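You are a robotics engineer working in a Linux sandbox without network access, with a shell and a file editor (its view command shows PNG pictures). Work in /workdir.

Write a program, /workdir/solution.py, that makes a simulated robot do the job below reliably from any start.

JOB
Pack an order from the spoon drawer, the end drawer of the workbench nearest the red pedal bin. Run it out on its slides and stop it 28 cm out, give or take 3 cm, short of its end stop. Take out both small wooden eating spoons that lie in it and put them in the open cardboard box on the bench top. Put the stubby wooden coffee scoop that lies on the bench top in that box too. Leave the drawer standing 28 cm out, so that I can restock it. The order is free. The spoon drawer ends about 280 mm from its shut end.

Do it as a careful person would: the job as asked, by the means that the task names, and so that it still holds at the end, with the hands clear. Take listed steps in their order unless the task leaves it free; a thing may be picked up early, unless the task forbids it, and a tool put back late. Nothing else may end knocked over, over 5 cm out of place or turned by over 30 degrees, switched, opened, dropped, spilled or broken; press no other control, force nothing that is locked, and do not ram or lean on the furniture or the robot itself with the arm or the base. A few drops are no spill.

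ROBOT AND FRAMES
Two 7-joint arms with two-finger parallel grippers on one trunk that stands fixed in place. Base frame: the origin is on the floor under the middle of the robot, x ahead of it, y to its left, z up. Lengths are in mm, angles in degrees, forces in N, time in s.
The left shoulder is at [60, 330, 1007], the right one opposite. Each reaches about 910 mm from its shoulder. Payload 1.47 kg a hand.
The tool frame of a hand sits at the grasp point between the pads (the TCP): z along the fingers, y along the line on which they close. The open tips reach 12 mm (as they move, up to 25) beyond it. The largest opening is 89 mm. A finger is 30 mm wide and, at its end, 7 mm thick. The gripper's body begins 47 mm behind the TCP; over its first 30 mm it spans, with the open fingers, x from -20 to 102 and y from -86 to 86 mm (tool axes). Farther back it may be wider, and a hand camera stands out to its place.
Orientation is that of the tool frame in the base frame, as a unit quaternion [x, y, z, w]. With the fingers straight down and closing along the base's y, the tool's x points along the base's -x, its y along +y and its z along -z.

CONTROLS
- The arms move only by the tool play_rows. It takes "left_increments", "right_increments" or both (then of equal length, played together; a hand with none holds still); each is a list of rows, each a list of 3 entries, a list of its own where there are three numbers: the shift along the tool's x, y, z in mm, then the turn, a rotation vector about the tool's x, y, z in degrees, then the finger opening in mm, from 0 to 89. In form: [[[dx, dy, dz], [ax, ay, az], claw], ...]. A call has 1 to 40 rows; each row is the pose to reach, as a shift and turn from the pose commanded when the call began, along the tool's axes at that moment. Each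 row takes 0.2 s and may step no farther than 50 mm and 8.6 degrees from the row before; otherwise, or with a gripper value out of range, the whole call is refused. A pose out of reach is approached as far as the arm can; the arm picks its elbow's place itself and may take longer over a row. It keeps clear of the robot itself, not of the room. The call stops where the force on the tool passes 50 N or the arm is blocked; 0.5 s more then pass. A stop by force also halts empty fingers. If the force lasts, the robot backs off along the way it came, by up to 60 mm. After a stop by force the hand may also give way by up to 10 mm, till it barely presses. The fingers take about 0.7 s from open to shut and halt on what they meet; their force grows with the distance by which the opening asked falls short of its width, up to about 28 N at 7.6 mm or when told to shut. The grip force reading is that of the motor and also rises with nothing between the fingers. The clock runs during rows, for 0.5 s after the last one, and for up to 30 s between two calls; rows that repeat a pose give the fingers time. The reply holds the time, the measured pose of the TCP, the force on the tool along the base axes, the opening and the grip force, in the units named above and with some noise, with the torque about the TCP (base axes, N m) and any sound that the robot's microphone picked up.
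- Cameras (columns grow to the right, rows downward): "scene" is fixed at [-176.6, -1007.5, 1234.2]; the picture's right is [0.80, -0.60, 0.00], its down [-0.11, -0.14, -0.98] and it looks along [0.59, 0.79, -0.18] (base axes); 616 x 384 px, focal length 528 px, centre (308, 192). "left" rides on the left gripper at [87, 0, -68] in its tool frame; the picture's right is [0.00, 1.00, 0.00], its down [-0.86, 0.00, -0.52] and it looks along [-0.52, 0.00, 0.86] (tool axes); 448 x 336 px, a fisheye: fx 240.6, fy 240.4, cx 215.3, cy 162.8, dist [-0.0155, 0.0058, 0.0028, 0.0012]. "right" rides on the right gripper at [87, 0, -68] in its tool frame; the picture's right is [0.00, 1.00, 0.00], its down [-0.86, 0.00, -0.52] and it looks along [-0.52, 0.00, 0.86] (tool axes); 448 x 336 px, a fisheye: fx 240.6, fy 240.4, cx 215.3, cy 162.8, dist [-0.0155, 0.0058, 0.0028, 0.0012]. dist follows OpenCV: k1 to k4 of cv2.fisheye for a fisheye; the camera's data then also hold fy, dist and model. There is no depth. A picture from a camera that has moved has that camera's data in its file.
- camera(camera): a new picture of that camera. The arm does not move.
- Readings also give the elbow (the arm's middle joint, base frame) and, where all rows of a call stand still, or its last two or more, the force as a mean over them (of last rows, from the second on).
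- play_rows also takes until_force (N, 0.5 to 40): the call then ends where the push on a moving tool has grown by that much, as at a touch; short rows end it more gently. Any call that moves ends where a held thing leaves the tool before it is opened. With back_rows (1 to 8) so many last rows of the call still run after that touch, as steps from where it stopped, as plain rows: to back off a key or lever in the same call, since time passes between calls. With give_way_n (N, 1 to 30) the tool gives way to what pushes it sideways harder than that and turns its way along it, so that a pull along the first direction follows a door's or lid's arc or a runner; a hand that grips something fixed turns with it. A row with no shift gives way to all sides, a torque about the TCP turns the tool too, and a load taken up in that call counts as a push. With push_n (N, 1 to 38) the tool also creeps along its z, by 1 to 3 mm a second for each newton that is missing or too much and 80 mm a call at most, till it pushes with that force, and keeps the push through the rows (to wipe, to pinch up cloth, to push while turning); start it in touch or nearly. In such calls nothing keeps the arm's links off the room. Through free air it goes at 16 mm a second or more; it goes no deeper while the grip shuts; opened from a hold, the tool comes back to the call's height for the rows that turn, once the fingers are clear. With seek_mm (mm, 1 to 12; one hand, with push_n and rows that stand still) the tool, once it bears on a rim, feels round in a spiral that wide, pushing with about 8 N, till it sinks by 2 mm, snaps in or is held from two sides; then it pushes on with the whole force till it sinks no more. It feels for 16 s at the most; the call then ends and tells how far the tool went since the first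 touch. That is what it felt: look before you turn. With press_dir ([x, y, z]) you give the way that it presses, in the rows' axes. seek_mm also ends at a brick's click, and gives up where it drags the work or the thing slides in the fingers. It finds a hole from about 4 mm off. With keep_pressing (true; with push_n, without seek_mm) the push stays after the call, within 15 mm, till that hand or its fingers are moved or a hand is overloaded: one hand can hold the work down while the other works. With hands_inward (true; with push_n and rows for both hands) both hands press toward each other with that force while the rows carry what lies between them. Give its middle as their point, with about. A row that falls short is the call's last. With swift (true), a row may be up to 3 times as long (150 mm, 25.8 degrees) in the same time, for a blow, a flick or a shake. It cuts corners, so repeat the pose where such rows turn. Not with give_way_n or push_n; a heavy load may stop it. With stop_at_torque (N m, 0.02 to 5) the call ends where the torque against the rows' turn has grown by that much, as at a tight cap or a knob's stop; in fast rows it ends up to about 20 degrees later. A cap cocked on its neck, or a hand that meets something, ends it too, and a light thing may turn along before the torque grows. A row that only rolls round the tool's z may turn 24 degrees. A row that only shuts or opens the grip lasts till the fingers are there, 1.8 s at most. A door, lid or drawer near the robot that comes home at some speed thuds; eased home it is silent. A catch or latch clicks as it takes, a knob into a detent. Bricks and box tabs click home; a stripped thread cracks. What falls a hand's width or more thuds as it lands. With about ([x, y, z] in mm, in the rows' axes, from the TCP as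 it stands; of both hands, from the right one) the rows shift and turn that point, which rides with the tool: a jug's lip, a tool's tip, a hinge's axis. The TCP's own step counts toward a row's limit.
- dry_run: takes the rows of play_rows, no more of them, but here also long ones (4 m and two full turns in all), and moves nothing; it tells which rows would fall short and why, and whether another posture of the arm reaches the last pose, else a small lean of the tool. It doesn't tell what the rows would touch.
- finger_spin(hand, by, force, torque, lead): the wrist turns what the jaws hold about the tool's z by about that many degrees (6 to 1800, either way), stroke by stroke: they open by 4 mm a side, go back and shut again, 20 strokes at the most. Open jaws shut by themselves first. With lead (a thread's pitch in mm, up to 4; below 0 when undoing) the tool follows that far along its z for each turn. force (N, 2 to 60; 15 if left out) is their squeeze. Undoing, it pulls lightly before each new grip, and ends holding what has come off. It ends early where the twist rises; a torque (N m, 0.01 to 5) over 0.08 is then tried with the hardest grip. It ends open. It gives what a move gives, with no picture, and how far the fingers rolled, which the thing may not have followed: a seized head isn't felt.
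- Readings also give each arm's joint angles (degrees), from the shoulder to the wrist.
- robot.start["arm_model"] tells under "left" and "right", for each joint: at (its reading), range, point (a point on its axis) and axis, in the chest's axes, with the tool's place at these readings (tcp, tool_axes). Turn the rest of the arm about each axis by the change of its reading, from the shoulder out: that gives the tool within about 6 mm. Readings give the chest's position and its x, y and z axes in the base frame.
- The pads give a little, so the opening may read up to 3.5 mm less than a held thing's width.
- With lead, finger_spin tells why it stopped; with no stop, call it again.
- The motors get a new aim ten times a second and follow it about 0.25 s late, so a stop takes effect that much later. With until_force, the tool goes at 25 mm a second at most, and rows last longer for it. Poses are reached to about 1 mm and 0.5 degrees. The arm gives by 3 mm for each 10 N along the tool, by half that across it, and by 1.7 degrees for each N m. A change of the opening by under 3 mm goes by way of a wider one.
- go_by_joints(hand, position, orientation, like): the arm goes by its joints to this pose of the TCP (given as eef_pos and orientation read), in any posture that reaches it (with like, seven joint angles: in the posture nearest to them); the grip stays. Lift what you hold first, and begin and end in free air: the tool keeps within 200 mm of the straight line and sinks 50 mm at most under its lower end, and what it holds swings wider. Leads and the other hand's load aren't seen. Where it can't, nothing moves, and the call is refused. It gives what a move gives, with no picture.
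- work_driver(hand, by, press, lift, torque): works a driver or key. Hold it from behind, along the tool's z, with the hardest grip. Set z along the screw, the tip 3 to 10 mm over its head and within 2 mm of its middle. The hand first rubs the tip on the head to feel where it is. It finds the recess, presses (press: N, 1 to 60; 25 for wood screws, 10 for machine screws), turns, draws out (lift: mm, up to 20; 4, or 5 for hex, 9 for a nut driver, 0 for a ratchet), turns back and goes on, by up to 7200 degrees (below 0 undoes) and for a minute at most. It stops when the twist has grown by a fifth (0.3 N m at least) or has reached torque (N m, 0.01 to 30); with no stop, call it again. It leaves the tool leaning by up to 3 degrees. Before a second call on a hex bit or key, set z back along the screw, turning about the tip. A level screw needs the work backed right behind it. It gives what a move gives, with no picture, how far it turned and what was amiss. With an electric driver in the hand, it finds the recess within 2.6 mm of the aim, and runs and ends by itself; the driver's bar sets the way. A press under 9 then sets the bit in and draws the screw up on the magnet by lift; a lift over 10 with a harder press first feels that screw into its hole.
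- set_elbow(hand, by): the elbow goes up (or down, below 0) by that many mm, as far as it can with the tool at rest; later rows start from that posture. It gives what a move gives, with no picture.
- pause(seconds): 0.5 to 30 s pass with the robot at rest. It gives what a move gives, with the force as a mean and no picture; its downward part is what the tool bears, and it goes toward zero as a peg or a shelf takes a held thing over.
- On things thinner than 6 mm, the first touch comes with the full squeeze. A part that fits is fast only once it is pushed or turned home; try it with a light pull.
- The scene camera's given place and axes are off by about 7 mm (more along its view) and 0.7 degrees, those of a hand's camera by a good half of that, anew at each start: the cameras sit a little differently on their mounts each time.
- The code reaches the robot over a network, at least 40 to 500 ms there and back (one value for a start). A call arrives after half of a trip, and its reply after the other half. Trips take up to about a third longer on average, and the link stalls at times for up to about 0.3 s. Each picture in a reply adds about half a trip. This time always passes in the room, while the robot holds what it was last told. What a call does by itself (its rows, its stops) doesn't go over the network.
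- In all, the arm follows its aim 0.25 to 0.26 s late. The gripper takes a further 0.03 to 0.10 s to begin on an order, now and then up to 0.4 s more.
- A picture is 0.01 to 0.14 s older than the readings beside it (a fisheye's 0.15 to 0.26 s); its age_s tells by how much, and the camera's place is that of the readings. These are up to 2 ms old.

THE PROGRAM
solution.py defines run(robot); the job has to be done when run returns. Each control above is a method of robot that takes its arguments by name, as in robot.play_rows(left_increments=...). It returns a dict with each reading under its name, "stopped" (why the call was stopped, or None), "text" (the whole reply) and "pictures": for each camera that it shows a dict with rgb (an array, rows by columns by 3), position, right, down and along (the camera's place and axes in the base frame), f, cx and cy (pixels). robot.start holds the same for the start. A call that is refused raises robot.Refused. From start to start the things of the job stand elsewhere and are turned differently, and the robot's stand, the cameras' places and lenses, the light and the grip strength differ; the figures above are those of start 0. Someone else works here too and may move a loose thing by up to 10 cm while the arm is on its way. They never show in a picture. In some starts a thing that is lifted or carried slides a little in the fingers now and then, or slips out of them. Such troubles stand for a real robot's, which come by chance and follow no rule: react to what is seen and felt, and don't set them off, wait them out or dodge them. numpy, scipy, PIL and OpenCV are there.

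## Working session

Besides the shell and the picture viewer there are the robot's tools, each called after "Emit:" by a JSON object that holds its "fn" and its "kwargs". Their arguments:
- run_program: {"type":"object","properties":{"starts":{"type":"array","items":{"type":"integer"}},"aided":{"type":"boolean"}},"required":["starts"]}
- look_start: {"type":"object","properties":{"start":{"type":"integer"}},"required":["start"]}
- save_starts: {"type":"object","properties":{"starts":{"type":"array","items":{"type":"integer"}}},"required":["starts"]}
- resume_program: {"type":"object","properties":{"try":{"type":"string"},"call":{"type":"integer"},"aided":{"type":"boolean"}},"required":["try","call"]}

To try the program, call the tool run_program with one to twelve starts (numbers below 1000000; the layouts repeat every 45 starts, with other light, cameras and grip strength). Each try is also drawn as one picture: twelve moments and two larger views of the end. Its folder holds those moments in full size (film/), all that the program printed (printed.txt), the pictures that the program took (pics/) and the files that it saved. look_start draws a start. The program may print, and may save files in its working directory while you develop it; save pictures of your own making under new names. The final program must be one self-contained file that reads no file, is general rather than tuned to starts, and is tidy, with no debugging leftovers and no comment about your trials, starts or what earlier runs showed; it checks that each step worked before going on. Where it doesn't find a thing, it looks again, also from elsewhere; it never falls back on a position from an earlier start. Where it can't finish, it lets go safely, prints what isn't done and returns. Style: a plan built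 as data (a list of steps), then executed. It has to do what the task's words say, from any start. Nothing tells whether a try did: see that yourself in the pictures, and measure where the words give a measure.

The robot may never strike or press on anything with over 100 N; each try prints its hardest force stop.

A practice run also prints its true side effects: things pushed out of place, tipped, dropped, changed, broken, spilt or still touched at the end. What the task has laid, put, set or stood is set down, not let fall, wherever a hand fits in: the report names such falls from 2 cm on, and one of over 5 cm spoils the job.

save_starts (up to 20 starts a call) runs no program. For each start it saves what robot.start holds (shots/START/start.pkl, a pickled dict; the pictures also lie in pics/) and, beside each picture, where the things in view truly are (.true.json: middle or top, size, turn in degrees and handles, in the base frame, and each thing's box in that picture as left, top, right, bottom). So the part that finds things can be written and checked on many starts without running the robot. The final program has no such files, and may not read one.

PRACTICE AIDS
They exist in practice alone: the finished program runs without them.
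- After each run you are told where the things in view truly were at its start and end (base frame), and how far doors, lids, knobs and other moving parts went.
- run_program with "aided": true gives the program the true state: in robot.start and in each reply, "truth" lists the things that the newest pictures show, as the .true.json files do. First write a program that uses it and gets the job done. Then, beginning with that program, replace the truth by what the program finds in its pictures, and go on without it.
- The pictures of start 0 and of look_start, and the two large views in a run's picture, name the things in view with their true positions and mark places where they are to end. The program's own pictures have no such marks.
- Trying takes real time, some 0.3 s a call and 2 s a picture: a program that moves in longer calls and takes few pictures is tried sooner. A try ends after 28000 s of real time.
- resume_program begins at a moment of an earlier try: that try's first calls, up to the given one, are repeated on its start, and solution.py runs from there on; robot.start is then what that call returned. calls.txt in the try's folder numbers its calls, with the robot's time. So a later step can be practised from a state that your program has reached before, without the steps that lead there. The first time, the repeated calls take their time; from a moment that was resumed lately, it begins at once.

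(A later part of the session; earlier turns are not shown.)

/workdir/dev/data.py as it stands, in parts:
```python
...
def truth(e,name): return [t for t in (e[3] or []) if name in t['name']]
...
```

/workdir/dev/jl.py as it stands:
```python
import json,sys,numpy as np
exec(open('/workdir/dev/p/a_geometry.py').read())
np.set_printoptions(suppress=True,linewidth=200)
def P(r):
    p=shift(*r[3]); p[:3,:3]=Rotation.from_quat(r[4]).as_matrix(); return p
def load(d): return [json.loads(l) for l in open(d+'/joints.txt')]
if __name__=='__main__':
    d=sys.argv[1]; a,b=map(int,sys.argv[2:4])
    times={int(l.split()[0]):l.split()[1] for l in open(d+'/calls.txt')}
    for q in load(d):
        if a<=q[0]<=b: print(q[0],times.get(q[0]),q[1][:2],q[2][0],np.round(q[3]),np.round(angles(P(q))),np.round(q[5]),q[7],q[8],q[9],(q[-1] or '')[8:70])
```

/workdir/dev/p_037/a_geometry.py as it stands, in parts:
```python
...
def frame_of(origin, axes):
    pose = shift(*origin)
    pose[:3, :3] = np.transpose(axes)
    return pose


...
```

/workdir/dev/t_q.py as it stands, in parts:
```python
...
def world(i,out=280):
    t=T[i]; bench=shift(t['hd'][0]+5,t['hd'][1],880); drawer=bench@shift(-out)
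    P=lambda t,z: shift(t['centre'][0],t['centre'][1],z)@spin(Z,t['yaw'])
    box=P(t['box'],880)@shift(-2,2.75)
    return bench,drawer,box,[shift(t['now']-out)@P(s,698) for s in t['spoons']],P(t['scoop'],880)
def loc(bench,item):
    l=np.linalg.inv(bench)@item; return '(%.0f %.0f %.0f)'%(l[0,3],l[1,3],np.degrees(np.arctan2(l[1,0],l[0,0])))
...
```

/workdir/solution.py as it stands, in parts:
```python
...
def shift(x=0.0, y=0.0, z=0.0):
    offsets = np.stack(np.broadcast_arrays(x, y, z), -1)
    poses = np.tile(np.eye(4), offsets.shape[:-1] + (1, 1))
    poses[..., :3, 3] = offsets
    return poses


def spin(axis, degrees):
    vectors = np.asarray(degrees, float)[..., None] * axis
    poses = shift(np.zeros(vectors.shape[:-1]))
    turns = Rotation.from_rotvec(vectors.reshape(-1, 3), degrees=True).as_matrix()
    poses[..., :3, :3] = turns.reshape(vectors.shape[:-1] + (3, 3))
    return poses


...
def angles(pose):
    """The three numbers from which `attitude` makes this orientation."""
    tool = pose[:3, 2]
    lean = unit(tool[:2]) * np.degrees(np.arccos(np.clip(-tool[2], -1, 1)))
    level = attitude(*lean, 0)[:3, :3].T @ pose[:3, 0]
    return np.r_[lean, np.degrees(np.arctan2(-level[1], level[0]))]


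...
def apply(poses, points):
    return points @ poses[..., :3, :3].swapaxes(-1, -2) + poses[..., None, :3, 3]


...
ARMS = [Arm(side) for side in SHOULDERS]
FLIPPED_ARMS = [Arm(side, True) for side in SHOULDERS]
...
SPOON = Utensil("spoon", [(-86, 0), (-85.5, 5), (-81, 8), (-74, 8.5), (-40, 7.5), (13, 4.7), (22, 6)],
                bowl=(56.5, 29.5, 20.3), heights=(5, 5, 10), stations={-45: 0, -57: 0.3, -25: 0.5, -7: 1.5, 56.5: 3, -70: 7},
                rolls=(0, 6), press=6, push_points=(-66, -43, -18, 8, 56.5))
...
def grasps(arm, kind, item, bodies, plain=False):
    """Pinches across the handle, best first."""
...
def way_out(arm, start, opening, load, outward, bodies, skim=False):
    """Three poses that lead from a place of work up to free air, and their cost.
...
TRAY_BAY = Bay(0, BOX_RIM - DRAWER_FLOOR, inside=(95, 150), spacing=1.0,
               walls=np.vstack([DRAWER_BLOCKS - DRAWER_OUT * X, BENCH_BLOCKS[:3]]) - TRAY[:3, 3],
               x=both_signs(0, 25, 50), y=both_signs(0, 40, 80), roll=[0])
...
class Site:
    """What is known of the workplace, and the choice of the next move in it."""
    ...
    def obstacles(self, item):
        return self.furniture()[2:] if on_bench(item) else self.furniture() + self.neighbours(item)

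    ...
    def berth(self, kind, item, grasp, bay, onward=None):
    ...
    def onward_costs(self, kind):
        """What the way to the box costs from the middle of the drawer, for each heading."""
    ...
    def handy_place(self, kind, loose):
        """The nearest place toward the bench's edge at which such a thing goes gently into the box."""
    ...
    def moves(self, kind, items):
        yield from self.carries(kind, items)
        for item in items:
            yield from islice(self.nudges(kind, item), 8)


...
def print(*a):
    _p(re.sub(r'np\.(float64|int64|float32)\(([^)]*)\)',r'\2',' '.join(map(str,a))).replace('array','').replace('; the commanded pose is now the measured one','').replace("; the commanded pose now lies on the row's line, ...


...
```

```bash
cd /workdir; python3 dev/jl.py runs/042_start260 215 245 | cut -c1-250; ls runs/042_start260/ runs/042_start260/pics | head -100 | tr '\n' ' '
```

```text
215 521.8 go l [ 519.   27. 1140.] [ 53.  -0. 125.] [ -76.  -50.   74.   86. -137.  -53.  -48.] [0.1, 0.1, 0.1] [-0.04, -0.04, 0.03] 88.6 
218 524.1 pl l [ 558.   28. 1070.] [ 53.   0. 125.] [ -81.  -52.   81.   91. -132.  -44.  -50.] [0.1, -0.6, 0.5] [-0.01, -0.01, -0.03] 0.1 
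219 527.8 pl l [559.  25. 854.] [ 53.  -0. 125.] [ -84.  -49.  109.  113. -122.   -9.  -59.] [0.1, -0.2, -0.7] [0.0, 0.05, -0.01] 0.1 
220 530.2 pl l [558.  26. 821.] [ 53.  -0. 125.] [ -87.  -50.  115.  112. -125.   -5.  -54.] [-0.4, 0.2, 0.4] [0.0, -0.02, 0.03] 0.1 
222 539.0 pl l [726.  28. 736.] [ 53.   2. 127.] [-117.  -84.  110.   66. -107.  -21.  -51.] [-0.1, 0.0, -0.5] [-0.06, -0.03, 0.01] 0.1 
223 540.0 pl l [726.  26. 736.] [ 53.   1. 127.] [-117.  -85.  110.   65. -107.  -21.  -50.] [-1.4, -0.1, -1.7] [0.02, -0.12, 0.02] 0.1 in row 1 (left hand): the force on the tool changed by as much
224 542.0 pl l [727.  28. 729.] [ 53.   2. 127.] [-118.  -86.  110.   65. -107.  -21.  -50.] [-0.5, 0.1, 0.4] [-0.03, 0.01, 0.02] 0.1 in row 7 (left hand): the force on the tool changed by as much
225 543.8 pl l [710.  18. 729.] [ 53.   2. 127.] [-114.  -85.  109.   68. -107.  -22.  -50.] [-0.2, -0.1, -0.9] [0.0, 0.04, -0.01] 0.1 in row 6 (left hand): the force on the tool changed by as much
226 546.2 pl l [742.  26. 726.] [ 53.   2. 127.] [-122.  -93.   99.   53. -106.  -28.  -40.] [-0.7, -2.1, -3.1] [0.12, -0.25, 0.08] 0.1 
227 547.4 pl l [739.  27. 728.] [ 54.   2. 127.] [-120.  -91.  103.   58. -105.  -25.  -45.] [-2.7, 0.1, -3.4] [-0.04, -0.45, 0.01] 0.1 in row 2 (left hand): the force on the tool changed by as much
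228 548.6 pl l [737.  26. 730.] [ 54.   2. 127.] [-119.  -90.  103.   59. -104.  -25.  -46.] [-0.3, -2.2, -4.3] [0.12, -0.32, 0.06] 0.1 in row 1 (left hand): the force on the tool changed by as much
229 550.7 pl l [715.  25. 752.] [ 54.   1. 128.] [-114.  -80.  112.   74. -103.  -19.  -58.] [-1.9, -1.2, -4.8] [-0.04, -0.17, 0.03] 0.1 in row 8 (left hand): the force on the tool passed its limit a
231 552.9 pl l [700.  22. 736.] [ 50.  -0. 121.] [-116.  -75.  119.   76. -104.  -18.  -69.] [-0.2, -0.9, -0.8] [-0.02, -0.09, 0.01] 46.1 in row 5 (left hand): the force on the tool passed its limit a
232 554.1 pl l [690.  20. 727.] [ 43.  -2. 119.] [-119.  -77.  117.   71. -104.  -26.  -69.] [-3.4, 1.5, 3.6] [-0.27, 0.0, -0.04] 70.7 in row 4 (left hand): the force on the tool passed its limit a
233 558.9 go l [ 300.  480. 1249.] [-0. -0.  0.] [-31. -26.  -1.  93.  -0. 113. -31.] [0.4, 0.7, -0.4] [0.0, 0.04, 0.01] 67.4 
235 565.1 pl l [440.  -1. 928.] [32. -0. -0.] [-42. -42.  87. 135.  37.  30.  23.] [0.0, -0.7, 0.5] [-0.02, -0.02, -0.02] 88.9 
239 574.2 pl l [ 609.   11. 1070.] [ 42.   6. -93.] [-78. -26. 105. 104.  -3.  36. -55.] [0.1, -0.1, -0.5] [0.01, 0.0, -0.01] 0.0 
240 577.9 pl l [609.  13. 853.] [ 42.   6. -93.] [-94. -44. 125. 117.   6.   8. -50.] [0.3, 0.6, 0.4] [0.02, 0.0, 0.01] 0.0 
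241 580.2 pl l [609.  12. 818.] [ 42.   5. -93.] [-96. -47. 128. 117.   7.   4. -48.] [-0.1, 0.6, 0.7] [0.02, -0.03, -0.03] 0.0 
243 586.0 pl l [685.  12. 741.] [ 42.   5. -93.] [-115.  -62.  139.   97.    8.    3.  -49.] [0.2, 0.4, 0.0] [0.0, 0.02, 0.0] 0.0 
244 587.8 pl l [700.  15. 726.] [ 42.   6. -93.] [-117.  -66.  140.   93.    8.    3.  -48.] [-0.2, -0.8, -0.2] [-0.03, -0.03, 0.02] 0.0 
245 589.4 pl l [700.  14. 721.] [ 42.   6. -93.] [-117.  -66.  140.   92.    8.    3.  -48.] [0.0, 0.3, -1.0] [0.02, -0.02, 0.01] 0.0 in row 5 (left hand): the force on the tool changed by as much
runs/042_start260/: calls.txt film film.png joints.txt pics printed.txt solution.py  runs/042_start260/pics: 000_left.json 000_left.png 000_right.json 000_right.png 000_scene.json 000_scene.png 006_left.json 006_left.png 010_left.json 010_left.png 014_left.json 014_left.png 017_left.json 017_left.png 021_left.json 021_left.png 027_left.json 027_left.png 042_left.json 042_left.png 046_left.json 046_left.png 049_left.json 049_left.png 072_left.json 072_left.png 075_left.json 075_left.png 083_left.json 083_left.png 101_left.json 101_left.png 104_left.json 104_left.png 113_left.json 113_left.png 134_left.json 134_left.png 140_right.json 140_right.png 143_right.json 143_right.png 146_right.json 146_right.png 150_right.json 150_right.png 158_right.json 158_right.png 169_right.json 169_right.png 179_right.json 179_right.png 183_left.json 183_left.png 194_left.json 194_left.png 206_left.json 206_left.png 209_left.json 209_left.png 218_left.json 218_left.png 229_left.json 229_left.png 232_left.json 232_left.png 239_left.json 239_left.png 250_left.json 250_left.png 261_left.json 261_left.png 277_left.json 277_left.png 283_left.json 283_left.png 295_left.json 295_left.png 302_left.json 302_left.png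 319_left.json 319_left.png 328_right.json 328_right.png 338_right.json 338_right.png 348_right.json 348_right.png 351_right.json 351_right.png 
```

```bash
cd /workdir; for f in runs/03[3-9]_*/printed.txt runs/04*/printed.txt; do grep -H -B3 -A4 "touch [-0-9.]* 7.0" $f | grep -E "spoon|touch|nudged" | sed -e 's/printed.txt//' -e 's/runs.//' | cut -c1-150; done | head -90; echo; cat runs/042_start259/printed.txt | cut -c1-200
```

```text
037_start215/- spoon [([ 70., 20., -182.]), ([ 50., -143., -182.])] ('left^', 'nudge', 12, ([ 53., 4., -116.]), False)
037_start215/: touch 5.4 7.0 [-0.3, 0.3, -0.9]
037_start215/- nudged None 69
037_start215/- spoon [([ 76., 24., -182.]), ([ 51., -144., -182.])] ('left^', 'nudge', 9, ([56., 19., 63.]), False)
037_start215/: touch 6.2 7.0 [0.5, -0.2, -0.3]
037_start215/- nudged None 67
037_start215/- spoon [([ 70., 23., -182.]), ([ 50., -144., -182.])] ('left', 'nudge', 6, ([ 43., 19., -82.]), False)
037_start215/: touch 4.7 7.0 [-0.1, 0.3, 0.1]
037_start215/- nudged stopped in row 6 (left hand): TOUCH 19
042_start260/- spoon [([ 65., 20., -182.])] ('left^', 'nudge', 11, ([ 53., 3., 123.]), False)
042_start260/: touch 5.6 7.0 [0.2, -0.1, -0.5]
042_start260/- nudged None 68
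042_start260/- spoon [([ 66., 20., -182.])] ('left^', 'nudge', 9, ([ 52., 7., -112.]), False)
042_start260/: touch 5.6 7.0 [-0.4, -0.3, -0.1]
042_start260/- nudged None 69
042_start260/- spoon [([ 70., 25., -182.])] ('left', 'nudge', 6, ([ 43., 20., -80.]), False)
042_start260/: touch 5.4 7.0 [-0.2, -0.5, 0.1]
042_start260/- nudged None 68

 slid 279.1 None [3.1, -3.9, -4.2] [ 45. -0. -90.]
The drawer stands 279 mm out.
 rim 17.7 [-0.1, 1.0, 0.9] 27.3
 slid None 1.9930848023196845 [-0.8, 0.1, 0.1]
 box at [-0.2 1.6] 3
 spoon [([ 70., 59., -182.]), ([ 78., -71., -182.])] ('left^', 'nudge', 10, ([ 52., 11., -113.]), False)
 slid 300.8 None [3.6, 1.0, 0.7] [ 45. 0. -90.]
 spoon [([ 58., -71., -182.]), ([ 48., 59., -182.])] ('left^', 'nudge', -10, ([ 52., 11., -113.]), False)
 close []
pack both spoons, attempt 1: the spoon is not where it was seen
 forecast 39 [-127. -72. 132. 100. -20. -32. -54.]
 spoon [([ 58., -71., -182.]), ([ 47., 59., -182.])] ('left^', 'nudge', -10, ([ 52., -8., -128.]), False)
 close []
 touch -0.3 0 [0.7, 0.3, 0.6]
 nudged None 70
 spoon [([ -21., 69., -182.]), ([ 58., -71., -182.])] ('left', 'carry', 18, ([15., 58., 79.]), (-45.0, False, 0, ([ -12., -46., -105.])))
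 floor True -0.1
 width 16.0 16.9
 dip 276 28
 laid False -0.1 0 15.1
 spoon [([ 57., -71., -182.]), ([-101., -6., -182.])] ('right', 'carry', 2, ([ 7., 29., 77.]), (-45.0, True, 6, ([ 13., 23., 127.])))
 close [(0.99, 1.8)]
 floor True 0.1
 width 15.5 16.9
 box moved 2.2 [ 57. 5. 142.] [ 744.5 -109.7]
 dip 108 24
 laid False -3.1 6 15.5
 box spoon [1.0, 1.0]
 spoon [([ 57., -71., -182.])] None
pack both spoons, attempt 2: the hands cannot get at the spoon
 scoop [([171., 227., 0.])] ('left', 'carry', 9, ([ 17., -37., 109.]), (-46, True, 9, ([ 28., -19., 37.])))
 close [(0.88, 8.6)]
 floor True 0.2
 width 18.2 20.0
 box moved 0.7 [20. 5. 38.] [ 742.7 -112.5]
 dip 126 27
pack the coffee scoop, attempt 1: stopped in row 15 (left hand): the held thing left the tool
 box scoop [1.0]
A scoop that slipped from the fingers has fallen into the box.
 rim 17.8 [-0.1, 1.3, 0.3] 27.9
 slid None 1.6788784056993051 [-0.1, 0.1, -1.1]
 box at [-1.7 1.4] 3
 slid 280.2 None [-3.5, 1.0, 3.1] [ 45. -0. -90.]
The drawer stands 280 mm out.
Not done: pack both spoons
```

```bash
cd /workdir; cat dev/t_f.py; cat dev/show.py; python3 dev/show.py runs/042_start260 "183:218" 
```

```text
import sys,time,pickle
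src=open('/workdir/solution.py').read(); exec(src)
T=pickle.load(open('/workdir/dev/truth.pkl','rb')); st=pickle.load(open('/workdir/shots/0/start.pkl','rb'))
exec('def world'+open('/workdir/dev/t_q.py').read().split("def world")[1].split('if __name__')[0])
class R:
    start=st; Refused=KeyError
    def dry_run(s,**k): return {'text':''}
    def go_by_joints(s,hand,position,orientation,like):
        r=dict(st); r[hand+'_eef_pos']=position; r[hand+'_orientation']=orientation
        r[hand+'_joint angles']=[-30,-26,-1,93,0,112,-31] if position[2]==1250 else like; return r
ids=range(int(sys.argv[1]),45,2) if sys.argv[1].isdigit() else eval(sys.argv[1])
if len(sys.argv)<3: _q=print; print=lambda *a: None
else: _q=print
for i in ids:
    bench,drawer,box,spoons,scoop=world(i); job=Job(R()); S=job.site; S.bench=bench; S.box=box; S.out=280; t0=time.time(); txt='%d '%i
    for h in job.hands.values(): h.mount_error=np.zeros(6); h.unwind()
    job.rest=lambda h: h.unwind()
    for kind,items in ((SPOON,spoons),(SCOOP,[scoop])):
        for k in range(12):
            if not items: break
            S.in_drawer=[(kind,p) for p in items if p[2,3]<800]
            g=S.handy_place(kind,[(SCOOP,scoop)]*(kind is SPOON))
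            if distance(g,S.box)>1: txt+=' BOX%.0f/%d'%(distance(g,S.box),len(S.rim_grips(g))); S.box=box=g
            for h in job.hands.values(): h.unwind()
            m=job.next_move(kind,items)
            if S.lies_deep(items,m): S.out=302; items=[shift(-22)@p for p in items]; txt+=' PULL'; continue
            if m is None: txt+=' STUCK'+str([loc(bench,p) for p in items]); break
            h=job.hands[m.arm.side]; who=m.arm.side[0]+'^'*m.arm.flipped+'*'*int(distance(h.pose,h.rest)>1)
            items=[p for p in items if p is not m.item]
            if m.action=='nudge': items.append(m.outcome); txt+=' nudge-%s%.0f/%d'%(who,np.hypot(*angles(m.pose)[:2]),m.height)
            elif m.bay is TRAY_BAY: items.append(m.berth.lying); S.regrasps+=1; txt+=' stage-%s s%.0f'%(who,m.grasp.station)
            else:
                b=m.berth; drop=shift(z=-np.arange(0,distance(b.entry,b.pose)-22,3))@b.entry; gaps=np.minimum.accumulate(clearance(drop,hand_cloud(m.grasp.width),S.furniture())); low=drop[max((gaps>11).sum()-1,0)]
                porch=S.porch(b.entry); L=sorted([glance(shift(z=CARRY_HEIGHT+80-porch[2,3])@porch,S.box[:3,3]+45*Z,sd) for sd in (1,-1)],key=lambda p:h.extent(p,porch)[1])
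                way=clearance(h.leg(porch,b.entry,10),np.vstack([hand_cloud(m.grasp.width),apply(m.grasp.held,kind.cloud)]),S.furniture()).min()
                txt+=' [rest%.0f g%.0f w%.0f P%d L%d%d t%.0f l%.0f]'%(distance(low,b.pose),gaps[-1],way,m.arm.allows(porch,[]),m.arm.allows(L[0],[]),m.arm.allows(L[1],[]),h.extent(L[0],porch)[1],np.hypot(*angles(L[0])[:2]))
                S.regrasps=0; S.packed.append((kind,np.linalg.inv(box)@m.berth.lying)); txt+=' %s s%.0f c%.0f f%.0f |'%(who,m.grasp.station,m.cost,m.berth.fall)
        else: txt+=' LOOP'
    _q(txt,'t%.0f'%(time.time()-t0))
import sys; sys.path.insert(0,'/workdir/dev')
from base import *
import glob
fs=[f for f in sorted(glob.glob(sys.argv[1]+'/pics/*.png')) if '/000_' not in f]
if len(sys.argv)>2: fs=eval('fs['+sys.argv[2]+']')
print([f.split('/')[-1] for f in fs])
ims=[]
for f in fs:
    im=loadpic(f)['rgb']
    if im.shape[1]>448: im=cv2.resize(im,(448,279),interpolation=cv2.INTER_AREA)
    cv2.putText(im,f.split('/')[-1][:-4],(4,14),0,0.5,(255,0,0),1); ims.append(im)
save('/workdir/pics/t.png',tile(ims,4))
[]Traceback (most recent call last):
  File "/workdir/dev/show.py", line 12, in <module>
    save('/workdir/pics/t.png',tile(ims,4))
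                               ~~~~^^^^^^^
  File "/workdir/dev/base.py", line 60, in tile
    h=max(i.shape[0] for i in ims); w=max(i.shape[1] for i in ims)
ValueError: max() iterable argument is empty
```

```bash
cd /workdir; cat > dev/t_deep.py <<'E'
import sys,time,pickle
src=open('/workdir/solution.py').read(); exec(src)
np.set_printoptions(suppress=True,linewidth=200)
T=pickle.load(open('/workdir/dev/truth.pkl','rb')); st=pickle.load(open('/workdir/shots/0/start.pkl','rb'))
exec('def world'+open('/workdir/dev/t_q.py').read().split("def world")[1].split('if __name__')[0])
bench,drawer,box,spoons,scoop=world(34)
print(bench[:3,3],[loc(bench,p) for p in spoons])
S=Site(); S.bench=bench; S.box=box; S.out=301
item=bench@shift(57,-71,-182)@spin(Z,179)
for arm in ARMS+FLIPPED_ARMS:
    g=grasps(arm,SPOON,item,S.obstacles(item)); print(arm,len(g),[(q.station,round(q.cost),np.round(angles(q.pose))) for q in g[:3]])
    for q in g[:3]:
        print('   ',S.berth(SPOON,item,q,TRAY_BAY,np.zeros(12)).cost, way_out(arm,q.pose,q.opening,apply(q.held,SPOON.cloud),-X,S.obstacles(item))[1])
print(S.onward_costs(SPOON))
for i in range(45):
    b,d,bx,sp,sc=world(i); print(i,np.round(b[:2,3]),[loc(b,p) for p in sp])
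E
python3 dev/t_deep.py; sed -n 1,30p dev/t_q.py
```

```text
[670. 48. 880.] ['(69 59 -98)', '(79 -71 179)']
Arm(side='left', flipped=False) 4 [(56.5, 9, ([ 40., 6., -179.])), (56.5, 10, ([ 30., 6., -179.])), (56.5, 12, ([ 40., 6., -179.]))]
 0.47556359271598325 1.3380681119958928
 0.2678119218374469 1.6015807113058316
 0.47677290971100894 1.3193391476805794
Arm(side='right', flipped=False) 2 [(56.5, 9, ([ 40., -7., 177.])), (56.5, 12, ([ 40., -7., 177.]))]
 0.47556359271598386 1.3386033611961197
 0.476772909711008 1.3198743968808062
Arm(side='left', flipped=True) 16 [(56.5, 7, ([ 40., -1., 179.])), (56.5, 8, ([54., -1., -1.])), (56.5, 10, ([ 40., -1., 179.]))]
 inf 1.3786338152789135
 inf 1.3032927688961433
 inf 1.3387896409967517
Arm(side='right', flipped=True) 18 [(56.5, 7, ([ 40., -1., 179.])), (56.5, 8, ([54., -1., -1.])), (56.5, 10, ([ 40., -1., 179.]))]
 inf 1.3786338152789135
 inf 1.3032927688961433
 inf 1.3387896409967517
[100. 100. 100. 100. 100. 100. 100. 100. 100. 100. 100. 100.]
0 [620. 48.] ['(-11 92 9)', '(-31 -51 34)']
1 [620. 48.] ['(-8 -117 175)', '(-121 9 169)']
2 [620. -52.] ['(37 120 -18)', '(14 -48 131)']
3 [670. 48.] ['(-124 84 7)', '(72 -89 -46)']
4 [670. 48.] ['(-110 81 3)', '(-67 -81 -15)']
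5 [570. -2.] ['(-44 123 20)', '(-180 -48 93)']
6 [570. -2.] ['(1 98 -179)', '(-114 -102 36)']
7 [670. -2.] ['(40 75 173)', '(-137 -128 -162)']
8 [620. 48.] ['(-131 -112 -8)', '(53 -7 -12)']
9 [570. 48.] ['(-14 75 20)', '(-12 -105 -38)']
10 [570. 48.] ['(-82 -110 -162)', '(-18 55 39)']
11 [620. -2.] ['(-86 0 1)', '(-37 -94 178)']
12 [620. -52.] ['(-131 -97 -29)', '(-51 129 169)']
13 [620. 48.] ['(-97 71 -180)', '(-111 -69 -9)']
14 [620. -2.] ['(-122 93 173)', '(58 -29 -24)']
15 [670. -52.] ['(31 115 -4)', '(40 -47 -138)']
16 [570. -2.] ['(-28 118 -32)', '(-42 -42 27)']
17 [670. -52.] ['(-60 46 1)', '(-134 -40 -1)']
18 [620. -2.] ['(-144 44 -65)', '(-25 -100 180)']
19 [670. -2.] ['(58 -112 38)', '(32 107 39)']
20 [670. 48.] ['(-22 111 -154)', '(61 -36 -131)']
21 [670. -52.] ['(-136 81 13)', '(48 -38 125)']
22 [570. 48.] ['(5 123 6)', '(-118 -15 23)']
23 [670. 48.] ['(-187 -8 -91)', '(66 91 120)']
24 [670. -52.] ['(-131 110 -31)', '(-86 -76 -10)']
25 [620. -2.] ['(-128 119 -148)', '(-150 -48 105)']
26 [620. 48.] ['(-54 141 -167)', '(-90 -16 33)']
27 [620. -2.] ['(-85 83 -6)', '(3 -95 -122)']
28 [670. 48.] ['(-16 55 -179)', '(-28 -25 -4)']
29 [670. -2.] ['(-76 63 -178)', '(-132 -109 10)']
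30 [620. -2.] ['(-96 81 -2)', '(-28 11 10)']
31 [570. -52.] ['(38 125 -1)', '(13 -59 78)']
32 [570. -2.] ['(60 8 17)', '(-121 -66 -143)']
33 [620. -2.] ['(-69 115 156)', '(-147 -30 129)']
34 [670. 48.] ['(69 59 -98)', '(79 -71 179)']
35 [670. -2.] ['(88 20 93)', '(68 -142 8)']
36 [620. -2.] ['(22 112 178)', '(19 -113 175)']
37 [620. 48.] ['(-4 27 -26)', '(-65 -119 163)']
38 [620. -2.] ['(-124 128 -10)', '(-127 1 -11)']
39 [570. -2.] ['(31 148 -10)', '(-97 -38 -38)']
40 [670. -2.] ['(-64 92 4)', '(-83 -28 -129)']
41 [570. -2.] ['(-26 89 10)', '(-30 -44 -52)']
42 [620. -2.] ['(-32 -54 0)', '(-38 136 11)']
43 [570. -52.] ['(-187 83 92)', '(84 -89 179)']
44 [620. -52.] ['(59 61 92)', '(-92 47 72)']
import sys,time; sys.path.insert(0,'/workdir/dev')
exec(open('/workdir/dev/p/a_geometry.py').read()+open('/workdir/dev/p/c_plan.py').read())
import pickle
T=pickle.load(open('/workdir/dev/truth.pkl','rb'))
def world(i,out=280):
    t=T[i]; bench=shift(t['hd'][0]+5,t['hd'][1],880); drawer=bench@shift(-out)
    P=lambda t,z: shift(t['centre'][0],t['centre'][1],z)@spin(Z,t['yaw'])
    box=P(t['box'],880)@shift(-2,2.75)
    return bench,drawer,box,[shift(t['now']-out)@P(s,698) for s in t['spoons']],P(t['scoop'],880)
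def loc(bench,item):
    l=np.linalg.inv(bench)@item; return '(%.0f %.0f %.0f)'%(l[0,3],l[1,3],np.degrees(np.arctan2(l[1,0],l[0,0])))
if __name__=='__main__':
  t0=time.time(); print(len(BOX_BAY.choices),len(BOX_BAY.lowest_poses(30.)),time.time()-t0)
  for i in range(int(sys.argv[1]),45,int(sys.argv[2])):
    bench,drawer,box,spoons,scoop=world(i); B={}; txt='%d box %.0f %.0f %.0f |'%(i,box[0,3],box[1,3],np.degrees(np.arctan2(box[1,0],box[0,0]))%180); t0=time.time()
    for kind,item in [(SPOON,s) for s in spoons]+[(SCOOP,scoop)]:
        bodies=[(bench,BENCH_BLOCKS),(drawer,DRAWER_BLOCKS),(box,BOX_BLOCKS)] if kind is SPOON else [(box,BOX_BLOCKS)]
        best=None; anyg=0
        for side in ('left','right'):
            for g in grasps(side,kind,item,bodies):
                anyg=1
                if best and g.cost+1>best[0]: break
                key=(side,10*np.ceil((g.width+RELEASE)/10))
                if key not in B: B[key]=BOX_BAY.berths(side,box,key[1])
                if not len(B[key]): continue
                s=set_down(kind,g,BOX_BAY,box,B[key],[]); k=s.costs.argmin(); tot=g.cost+s.costs[k]
                if np.isfinite(tot) and (not best or tot<best[0]): best=(tot,side[0],s.falls[k],g.station)
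        txt+=' %s c%.0f f%.0f s%.0f |'%(best[1],best[0],best[2],best[3]) if best else (' STAGE |' if anyg else ' NOGRASP |')
    print(txt,'t%.0f'%(time.time()-t0),flush=True)
```

```bash
cd /workdir; cat > dev/t_deep.py <<'E'
import sys,time,pickle
src=open('/workdir/solution.py').read(); exec(src)
np.set_printoptions(suppress=True,linewidth=200)
T=pickle.load(open('/workdir/dev/truth.pkl','rb')); st=pickle.load(open('/workdir/shots/0/start.pkl','rb'))
exec('def world'+open('/workdir/dev/t_q.py').read().split("def world")[1].split('if __name__')[0])
bench,drawer,box,spoons,scoop=world(34)
S=Site(); S.bench=bench; S.box=box; S.out=301
S.box=S.handy_place(SPOON,[]); print(S.box[:2,3])
print(S.onward_costs(SPOON))
for dx,yaw,bx in ((0,179,0),(2,179,0),(0,176,0),(0,182,0),(0,179,3),(0,179,-3),(5,179,0)):
    S.bench=shift(bx)@bench
    item=S.bench@shift(57+dx,-71,-182)@spin(Z,yaw)
    print(dx,yaw,bx,[len(grasps(arm,SPOON,item,S.obstacles(item))) for arm in ARMS+FLIPPED_ARMS],[(m.action,round(m.cost)) for m in islice(S.moves(SPOON,[item]),4)])
E
python3 dev/t_deep.py
```

```text
[ 769.48576323 -110.679767 ]
[29.51981837 29.51981837 8.25649805 13.39098249 25.22491232 29.51999334 32.20954195 29.61841365 25.22491232 25.22491232 8.25649805 27.55454048]
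0 179 0 [4, 2, 16, 18] [('carry', 28), ('carry', 28), ('carry', 28), ('carry', 30)]
2 179 0 [4, 2, 16, 18] [('carry', 28), ('carry', 28), ('carry', 30), ('carry', 30)]
0 176 0 [0, 5, 16, 18] [('carry', 20), ('carry', 23), ('carry', 28), ('carry', 30)]
0 182 0 [8, 0, 16, 18] [('carry', 20), ('carry', 21), ('carry', 23), ('carry', 23)]
0 179 3 [4, 2, 16, 18] [('carry', 28), ('carry', 28), ('carry', 29), ('carry', 30)]
0 179 -3 [4, 2, 16, 18] [('carry', 28), ('carry', 28), ('carry', 28), ('carry', 30)]
5 179 0 [4, 2, 16, 18] [('carry', 28), ('carry', 29), ('carry', 31), ('carry', 31)]
```

```bash
cd /workdir; cat >> dev/t_deep.py <<'E'
print(box[:2,3], angles(box@spin(X,180)))
S.bench=bench
for x in (744.5,755,769,790):
    S.box=shift(x-box[0,3])@box
    item=S.bench@shift(57,-71,-182)@spin(Z,179)
    print(x,S.onward_costs(SPOON).round(),[len(grasps(arm,SPOON,item,S.obstacles(item))) for arm in ARMS+FLIPPED_ARMS],[(m.action,round(m.cost)) for m in islice(S.moves(SPOON,[item]),4)])
E
python3 dev/t_deep.py | tail -5; grep -n "" runs/042_start259/calls.txt | tail -3; cat dev/base.py | head -70
```

```text
[ 844.48576323 -110.679767 ] [ -0. -0. -83.]
744.5 [ 6. 2. 2. 2. 12. 18. 30. 17. 10. 2. 2. 2.] [2, 2, 10, 12] []
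755 [ 6. 2. 2. 2. 10. 19. 32. 19. 10. 2. 2. 2.] [2, 2, 12, 14] [('carry', 22), ('carry', 22), ('carry', 24), ('carry', 24)]
769 [30. 30. 8. 13. 25. 30. 32. 30. 25. 25. 8. 28.] [4, 2, 16, 18] [('carry', 28), ('carry', 28), ('carry', 28), ('carry', 30)]
790 [43. 42. 40. 27. 27. 30. 32. 30. 27. 27. 27. 28.] [4, 2, 16, 18] [('carry', 44), ('carry', 44), ('carry', 45), ('carry', 46)]
267:267 598.5 s camera
268:268 601.3 s play_rows
269:269 603.5 s go_by_joints
import numpy as np, cv2, json, pickle, time
from scipy.spatial.transform import Rotation as Rot

def project(cam, P):
    P=np.asarray(P,float)
    d=P-np.asarray(cam['position'],float)
    x=d@np.asarray(cam['right']); y=d@np.asarray(cam['down']); z=d@np.asarray(cam['along'])
    if cam.get('model')=='fisheye':
        r=np.hypot(x,y)+1e-9; th=np.arctan2(r,z); k=cam['dist']; t2=th*th
        s=th*(1+t2*(k[0]+t2*(k[1]+t2*(k[2]+t2*k[3]))))/r
        return np.stack([cam['cx']+cam['f']*x*s, cam['cy']+cam['fy']*y*s],-1)
    z=np.maximum(z,1e-3)
    return np.stack([cam['cx']+cam['f']*x/z, cam['cy']+cam['f']*y/z],-1)

def ray(cam,u,v):
    x=(u-cam['cx'])/cam['f']; y=(v-cam['cy'])/cam.get('fy',cam['f'])
    if cam.get('model')=='fisheye':
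        td=np.hypot(x,y)+1e-12; th=td; k=cam['dist']
        for _ in range(10):
            t2=th*th; th=td/(1+t2*(k[0]+t2*(k[1]+t2*(k[2]+t2*k[3]))))
        d=np.array([x/td*np.sin(th),y/td*np.sin(th),np.cos(th)])
    else: d=np.array([x,y,1.])
    d=d[0]*np.asarray(cam['right'])+d[1]*np.asarray(cam['down'])+d[2]*np.asarray(cam['along'])
    return d/np.linalg.norm(d)

def hit(cam,u,v,axis,val):
    d=ray(cam,u,v); p=np.asarray(cam['position'],float)
    return p+d*(val-p[axis])/d[axis]

def tri(obs):
    A=np.zeros((3,3)); b=np.zeros(3)
    for cam,u,v in obs:
        d=ray(cam,u,v); M=np.eye(3)-np.outer(d,d); A+=M; b+=M@np.asarray(cam['position'])
    return np.linalg.solve(A,b)

def ortho(cam,z,x0,x1,y0,y1,res=1.0):
    xs=np.arange(x1,x0,-res); ys=np.arange(y1,y0,-res)
    X,Y=np.meshgrid(xs,ys,indexing='ij')
    uv=project(cam,np.stack([X,Y,np.full_like(X,z)],-1)).astype(np.float32)
    return cv2.remap(cam['rgb'],uv[...,0],uv[...,1],cv2.INTER_CUBIC)

def grid(img,x1,y1,res,step=50):
    img=img.copy(); h,w=img.shape[:2]
    for x in range(int(x1//step*step),int(x1-h*res),-step):
        r=int(round((x1-x)/res)); cv2.line(img,(0,r),(12,r),(255,0,0),1); cv2.putText(img,str(x),(14,r+4),0,0.35,(255,0,0),1)
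        for y in range(int(y1//step*step),int(y1-w*res),-step):
            c=int(round((y1-y)/res)); cv2.circle(img,(c,r),1,(0,0,255),-1)
    for y in range(int(y1//step*step),int(y1-w*res),-step):
        c=int(round((y1-y)/res)); cv2.line(img,(c,0),(c,12),(255,0,0),1); cv2.putText(img,str(y),(c-10,24),0,0.35,(255,0,0),1)
    return img

def loadpic(path):
    path=path[:-4] if path.endswith('.png') else path
    c=json.load(open(path+'.json')); c['rgb']=cv2.imread(path+'.png')[...,::-1].copy()
    for k in ('position','right','down','along','dist'):
        if k in c: c[k]=np.array(c[k],float)
    return c
def save(path,img): cv2.imwrite(path,np.ascontiguousarray(img[...,::-1]))
def tile(ims,n):
    h=max(i.shape[0] for i in ims); w=max(i.shape[1] for i in ims)
    W=np.zeros((h*((len(ims)+n-1)//n),w*n,3),np.uint8)
    for k,i in enumerate(ims):
        if i.ndim==2: i=np.dstack([i]*3)
        W[h*(k//n):h*(k//n)+i.shape[0],w*(k%n):w*(k%n)+i.shape[1]]=i
    return W
```

```bash
cd /workdir; python3 - <<'E'
import glob,re
for f in sorted(glob.glob('runs/0[234]*_start*/printed.txt')):
    L=open(f).read().splitlines()
    for i,l in enumerate(L):
        if "'nudge'" in l:
            j=i+1; t=[]; n=None
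            while j<len(L) and not re.match(r'\s*(spoon|scoop) \[',L[j]):
                if 'touch' in L[j]: t.append(L[j].split()[1:3])
                if 'nudged' in L[j]: n=L[j].split()[-1]+('T' if 'stopped' in L[j] else '')
                j+=1
            if t and t[0][1] not in ('0','0.0') and j<len(L):
                g=lambda s: re.findall(r'\[ *(-?\d+)\., *(-?\d+)\.,',s.split('] (')[0])
                print(f[5:17],t,n,g(l),'->',g(L[j]),re.findall(r"\(\[([^\]]*)\]\), False",l))
E
```

```text
032_start124 [['10.9', '9.0']] 70 [('59', '59')] -> [('54', '60')] [' 52., -29., -69.']
032_start125 [['7.4', '9.0']] 69 [('93', '21'), ('72', '-143')] -> [('93', '20'), ('72', '-121')] [' 40., -35., -171.']
032_start125 [['10.9', '9.0']] 69 [('63', '19')] -> [('58', '19')] ['54., 23., 63.']
032_start129 [['8.8', '9.0']] 70 [('31', '147')] -> [('30', '139')] [' 40., 34., 171.']
032_start129 [['7.7', '9.0']] 69 [('30', '139')] -> [('30', '129')] [' 36., 1., -69.']
032_start129 [['9.1', '9.0']] 68 [('30', '129')] -> [('31', '129')] [' 34., 13., -99.']
032_start129 [['6.2', '9.0']] 17T [('31', '129')] -> [('31', '116')] [' 24., 1., -68.']
036_start113 [['6.4', '9.0']] 4T [('-212', '-8')] -> [('-207', '-8')] ['-17., 31., 44.']
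036_start113 [['8.4', '9.0'], ['7.6', '9.0']] 6T [('-207', '-8')] -> [('-199', '-9')] ['-24., 1., 89.']
036_start133 [['6.5', '9.0']] 18T [('-186', '81'), ('84', '-91')] -> [('-171', '81'), ('86', '-90')] ['-17., -32., -43.']
036_start170 [['7.7', '9.0']] 69 [('48', '-143'), ('68', '20')] -> [('67', '20'), ('46', '-133')] [' 25., -47., 173.']
036_start170 [['8.2', '9.0'], ['5.1', '9.0']] 13T [('67', '20'), ('46', '-133')] -> [('46', '-134'), ('53', '20')] [' 51., -38., -72.']
036_start170 [['6.8', '9.0']] 68 [('46', '-134'), ('53', '20')] -> [('54', '19'), ('46', '-116')] ['36., -3., 66.']
037_start116 [['7.4', '9.0']] 19T [('-54', '141')] -> [('-49', '129')] [' 39., 16., -47.']
037_start174 [['9.2', '9.0'], ['4.8', '9.0']] 25T [('32', '147')] -> [('32', '122')] [' 40., 35., 171.']
037_start215 [['5.4', '7.0']] 69 [('70', '20'), ('50', '-143')] -> [('76', '24'), ('51', '-144')] [' 53., 4., -116.']
037_start215 [['6.2', '7.0']] 67 [('76', '24'), ('51', '-144')] -> [('70', '23'), ('50', '-144')] ['56., 19., 63.']
037_start215 [['4.7', '7.0']] 19T [('70', '23'), ('50', '-144')] -> [('59', '20'), ('50', '-143')] [' 43., 19., -82.']
037_start215 [['8.9', '9.0'], ['6.1', '9.0']] 45T [('59', '20'), ('50', '-143')] -> [('14', '4'), ('50', '-143')] [' 53., 5., 131.']
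037_start215 [['9.3', '9.0'], ['4.5', '9.0']] 44T [('49', '-142')] -> [('47', '-98')] [' 40., -35., -171.']
042_start248 [['6.2', '9.0']] 9T [('-209', '-9'), ('44', '90')] -> [('-201', '-9'), ('45', '90')] ['-17., 32., 44.']
042_start260 [['8.2', '9.0'], ['4.8', '9.0']] 42T [('45', '-142'), ('66', '20')] -> [('66', '20'), ('43', '-101')] [' 40., -35., -172.']
042_start260 [['5.6', '7.0']] 68 [('65', '20')] -> [('66', '20')] [' 53., 3., 123.']
042_start260 [['5.6', '7.0']] 69 [('66', '20')] -> [('70', '25')] [' 52., 7., -112.']
042_start260 [['5.4', '7.0']] 68 [('70', '25')] -> [('57', '18')] [' 43., 20., -80.']
042_start268 [['7.0', '9.0']] 8T [('-184', '82'), ('87', '-90')] -> [('-174', '82'), ('89', '-90')] ['-17., -32., -43.']
042_start268 [['9.6', '9.0'], ['9.5', '9.0'], ['9.4', '9.0']] 75 [('-174', '82'), ('89', '-90')] -> [('-172', '82'), ('87', '-91')] ['-10., 7., -12.']
042_start268 [['9.3', '9.0'], ['9.7', '9.0'], ['7.8', '9.0']] 16T [('-172', '82'), ('87', '-91')] -> [('-163', '81'), ('89', '-90')] ['-9., -8., 18.']
042_start269 [['8.9', '9.0'], ['8.5', '9.0'], ['7.7', '9.0']] 10T [('-178', '79'), ('59', '62')] -> [('-170', '79'), ('60', '62')] ['-13., -20., -48.']
```

```bash
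cd /workdir; python3 dev/jl.py runs/042_start260 165 214 | cut -c1-150; cat dev/mk.sh; cat dev/dbg.py; cat dev/log.py
```

```text
165 382.7 pl l [656.  58. 728.] [ 53.   4. 124.] [-113.  -62.  131.   93. -121.    0.  -62.] [0.3, -0.7, -0.4] [0.0, 0.0, 0.0] 0.1 
166 384.6 pl l [640.  59. 743.] [ 53.   4. 124.] [-110.  -58.  131.   98. -124.    1.  -61.] [0.8, -0.5, 0.2] [0.02, -0.04, 0.0] 0.1 
167 389.0 pl l [622.  63. 827.] [ 53.   3. 123.] [-101.  -50.  120.  105. -124.   -5.  -64.] [-0.5, 0.2, 0.7] [-0.03, -0.01, -0.02] 0.1 
168 393.8 pl l [ 623.   63. 1070.] [ 53.   3. 123.] [ -96.  -53.   86.   82. -128.  -45.  -59.] [-0.7, 1.0, -0.5] [0.03, 0.0, -0.01] 0.1 
170 400.4 pl l [441.  -1. 928.] [32. -0.  0.] [ -76.  -39.  107.  100. -157.  -42. -150.] [0.0, -0.5, -0.6] [0.0, -0.01, 0.05] 88.8 
173 403.6 pl l [518.  59. 857.] [46.  0.  0.] [ -82.  -41.  111.  115. -155.  -13. -154.] [0.2, 1.5, 0.4] [0.0, -0.01, -0.02] 88.8 
175 409.8 pl l [ 488.   59. 1130.] [46.  0.  0.] [ -68.  -32.   84.   88. -164.  -51. -157.] [0.5, 0.0, 0.3] [0.01, 0.0, -0.01] 88.8 
176 414.4 go l [ 300.  480. 1250.] [-0.  0.  0.] [-32. -26.   0.  93.  -0. 112. -32.] [0.2, -0.2, 0.5] [-0.01, 0.01, 0.01] 88.8 
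179 420.8 pl l [ 597.   82. 1072.] [  53.    7. -112.] [-33.  -4.  62. 119. -59.  32. -37.] [0.0, -0.4, -0.5] [-0.03, -0.04, 0.02] 0.0 
180 424.4 pl l [597.  82. 860.] [  52.    8. -112.] [ -17.   29.   54.  124. -110.   50.    3.] [0.2, -0.1, -0.1] [-0.04, -0.01, -0.02] 0.0 
181 426.8 pl l [596.  82. 825.] [  52.    8. -112.] [ -15.   35.   52.  123. -116.   53.    7.] [-0.6, 0.3, 0.7] [-0.02, -0.01, 0.0] 0.0 
183 433.5 pl l [703.  78. 746.] [  52.    8. -111.] [  -7.   58.   42.   98. -125.   51.    1.] [0.0, -0.2, 0.8] [-0.02, 0.01, 0.0] 0.0 
184 435.3 pl l [719.  82. 734.] [  52.    8. -111.] [  -6.   61.   41.   94. -125.   50.    0.] [-0.6, 0.3, 0.8] [0.0, -0.01, -0.01] 0.0 
185 436.9 pl l [718.  83. 728.] [  52.    8. -111.] [  -6.   61.   40.   94. -126.   50.    1.] [-0.4, -0.3, -0.1] [0.0, -0.02, -0.02] 0.0 in row 5 (l
186 440.7 pl l [651.  70. 728.] [  52.    8. -111.] [  -5.   54.   41.  107. -126.   56.    9.] [0.5, 0.3, 0.4] [0.0, -0.01, -0.02] 0.0 
187 442.6 pl l [634.  68. 743.] [  52.    8. -112.] [  -7.   51.   43.  111. -125.   57.    9.] [-0.3, 0.2, 0.1] [0.02, -0.02, -0.03] 0.0 
188 447.0 pl l [618.  72. 826.] [  53.    7. -112.] [ -12.   37.   49.  118. -116.   52.    5.] [-0.4, -0.5, -0.9] [0.01, -0.02, 0.01] 0.0 
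189 451.8 pl l [ 619.   72. 1070.] [  53.    7. -112.] [-31.   6.  65. 113. -69.  39. -33.] [0.3, -0.2, -0.7] [0.01, 0.0, 0.02] 0.0 
191 458.7 pl l [442.  -1. 927.] [32.  0.  0.] [-33.  -9.  78. 134. -32.  29.  73.] [0.5, -0.3, -0.6] [-0.03, 0.02, 0.02] 88.8 
194 461.9 pl l [518.  59. 858.] [46. -0.  0.] [-73. -37. 102. 140. -40.  -9.  87.] [-0.7, 0.5, -0.2] [0.02, 0.04, -0.01] 88.8 
198 469.2 pl l [ 582.   76. 1069.] [ 43.  20. -80.] [-75.  -9. 110. 110. -42.  50. -21.] [0.3, -0.1, 0.2] [0.0, -0.01, 0.0] 0.0 
199 472.8 pl l [582.  77. 860.] [ 43.  19. -81.] [-90. -36. 120. 122. -37.  19.  -6.] [-0.7, 0.8, -0.2] [0.01, 0.02, 0.04] 0.0 
200 475.3 pl l [584.  77. 825.] [ 43.  20. -81.] [-93. -42. 122. 122. -35.  16.  -4.] [-0.9, 0.7, 0.1] [0.04, 0.05, 0.0] 0.0 
202 482.0 pl l [688.  70. 745.] [ 42.  20. -80.] [-116.  -60.  136.   97.  -27.   14.   -9.] [-0.1, -0.3, 0.3] [0.01, 0.0, 0.01] 0.0 
203 483.8 pl l [704.  77. 734.] [ 42.  20. -80.] [-120.  -62.  138.   93.  -29.   15.   -9.] [-0.1, -0.5, 0.3] [-0.02, -0.01, -0.01] 0.0 
204 485.6 pl l [704.  77. 727.] [ 42.  20. -80.] [-120.  -63.  138.   92.  -28.   14.   -8.] [-0.2, -0.5, 0.1] [0.0, 0.02, 0.01] 0.0 in row 6 (left ha
205 489.5 pl l [642.  49. 727.] [ 43.  20. -80.] [-107.  -61.  134.  103.  -28.   13.   -2.] [0.2, 0.5, -0.5] [0.0, -0.01, 0.02] 0.0 
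206 491.5 pl l [627.  40. 745.] [ 42.  20. -80.] [-105.  -57.  133.  106.  -29.   15.   -3.] [-0.3, -0.4, 1.1] [0.0, 0.0, -0.03] 0.0 
207 495.8 pl l [610.  48. 826.] [ 42.  20. -80.] [-99. -44. 129. 113. -32.  20.  -7.] [0.3, 0.5, 0.2] [0.01, -0.01, 0.0] 0.0 
208 500.6 pl l [ 609.   49. 1069.] [ 43.  19. -80.] [-90. -18. 121. 102. -33.  48. -26.] [-0.5, -0.3, 0.0] [0.01, -0.01, 0.01] 0.0 
210 505.9 pl l [442.  -1. 926.] [32. -0. -0.] [-66.   3. 114. 133. -49.  35.  85.] [-0.2, 0.0, -0.4] [-0.03, 0.01, 0.0] 88.6 
212 512.4 pl l [ 412.   -1. 1130.] [32. -0. -0.] [-70.  23. 135. 113. -48.  74.  76.] [-0.1, -0.8, 0.7] [0.02, -0.05, 0.02] 88.6 
213 516.0 go l [ 300.  480. 1250.] [ 0. -0.  0.] [-31. -26.  -1.  93.  -0. 113. -32.] [-0.1, 0.2, 1.3] [-0.01, -0.05, -0.01] 88.6 
214 517.2 go l [ 300.  480. 1250.] [0. 0. 0.] [-31. -26.  -0.  93.  -0. 113. -32.] [0.0, -0.2, 0.3] [0.01, 0.0, 0.0] 88.6 
cd /workdir; python3 - "$@" <<'PY'
import sys
parts=[open('dev/p/%s.py'%n).read().strip('\n') for n in ('a_geometry','b_vision','c_plan','d_hand','e_job')]
s='\n\n\n'.join(parts)+'\n'
if 'final' in sys.argv: s=''.join(l for l in s.splitlines(True) if '# DEBUG' not in l)
for a in sys.argv[1:]:
    if a.endswith('.py'): s+='\n\n'+open(a).read()
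open('solution.py','w').write(s); compile(s,'s','exec'); print(len(s.splitlines()),'lines')
PY
import builtins,re,time
_p=builtins.print
def print(*a):
    _p(re.sub(r'np\.(float64|int64|float32)\(([^)]*)\)',r'\2',' '.join(map(str,a))).replace('array','').replace('; the commanded pose is now the measured one','').replace("; the commanded pose now lies on the row's line, as far along as the tool got",'').replace('the force on the tool changed by as much as was asked','TOUCH').replace('  ',' ').replace('  ',' '),flush=True)
def fk_points(start, side, joints):
    m = start["arm_model"][side]
    T = np.eye(4); pts = []
    for p, a, q0, q in zip(m["point"], m["axis"], m["at"], joints):
        p = np.array(p)
        pts.append(apply(T, p[None])[0])
        T = T @ shift(*p) @ spin(unit(np.array(a)), q - q0) @ shift(*-p)
    pts.append(apply(T, np.array([m["tcp"]]))[0])
    return np.array(pts) + np.array(start["chest position"])


class Logged:
    def __init__(self, robot):
        self._r, self.start, self.Refused, self.n = robot, robot.start, robot.Refused, 0
        self.f = open("joints.txt", "w")
    def __getattr__(self, name):
        def call(**k):
            self.n += 1
            r = getattr(self._r, name)(**k)
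            if name in ("play_rows", "go_by_joints"):
                side = k.get("hand") or ("left" if "left_increments" in k else "right")
                import json
                self.f.write(json.dumps([self.n, name, side, r[side + "_eef_pos"], r[side + "_orientation"], r[side + "_joint angles"], r[side + "_elbow"], r[side + "_ft_force"], r[side + "_moment"], r[side+"_grip_width"], r["stopped"]]) + "\n"); self.f.flush()
            return r
        return call


_run = run
def run(robot):
    _run(Logged(robot))
```

```bash
cd /workdir; cat > dev/x_drag.py <<'E'
def run(robot):
    r = robot.start
    def pose(r): return frame_of(r["left_eef_pos"], Rotation.from_quat(r["left_orientation"]).as_matrix().T)
    p = pose(r); R = p[:3, :3]
    d = np.array([-67., -13, 0])
    rows = [[(R.T @ d * s).tolist(), [0, 0, 0], 0.0] for s in [0, 0, 0] + list(np.linspace(0, 1, 21)[1:])]
    r = robot.play_rows(left_increments=rows, push_n=PUSH, press_dir=(R.T @ -Z).tolist())
    print(r["text"][:700])
    p = pose(r); R = p[:3, :3]
    r = robot.play_rows(left_increments=[[(R.T @ np.array([-20., 0, 20]) * s).tolist(), [0, 0, 0], 0.0] for s in (.5, 1, 1)])
PUSH = 2
E
sh dev/mk.sh dev/x_drag.py
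```

```text
1634 lines
```

Emit:
{"fn": "resume_program", "kwargs": {"try": "042_start260", "call": 185}}

```text
start 260: the program ran to its end; ended at 443 s after 2 calls; force stops 0; side effects: none; picture: runs/043_start260/film.png
truly, at the start (base frame, mm): spoon drawer middle [866.0, -2.0, 723.0], slid to 0.0 (shut 0.0, open 330.0); order box middle [832.0, -53.0, 925.0], turned 0.0 degrees; finished coffee scoop middle [759.0, 128.0, 890.0], turned 44.0 degrees
truly, at the end (base frame, mm): spoon drawer middle [563.0, -2.0, 723.0], slid to 302.5 (shut 0.0, open 330.0); finished eating spoon middle [688.0, 9.0, 704.0], turned 102.0 degrees; order box middle [832.0, -52.0, 925.0], turned 0.0 degrees; finished coffee scoop middle [759.0, 128.0, 890.0], turned 44.0 degrees
truly, parts that move: spoon drawer slides from 0 (shut) to 330 (open) mm: 0 at the start, 0 to 302.5 on the way, 302.5 at the end; scoop drawer slides from 0 (shut) to 330 (open) mm: 0 at the start, 0 to 0 on the way, 0 at the end
t: 442.1
left_eef_pos: [651.5, 69.3, 727.9]
left_orientation: [-0.508, 0.737, -0.194, 0.402]
left_ft_force: [1.0, 0.3, 2.6]
left_moment: [-0.01, -0.11, 0.03]
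left_grip_width: 0.0
left_grip_force: 21.5
left_joint angles: [-5.2, 54.6, 41.2, 106.9, -126.2, 55.6, 9.3]
left_elbow: [322.3, 319.0, 1142.0]
right_eef_pos: [300.1, -480.0, 1250.2]
right_orientation: [1.0, 0.0, 0.001, -0.001]
right_ft_force: [0.2, 0.1, 0.0]
right_moment: [0.0, -0.01, 0.01]
right_grip_width: 88.9
right_grip_force: 0.0
right_joint angles: [-30.3, -25.6, -1.1, 93.0, -0.4, 112.6, -31.4]
right_elbow: [-7.8, -290.0, 1293.6]
left joints allow a turn about the tool's z of: [200.0, -210.0]
chest position: [0.0, -0.0, 1007.1]
che
```

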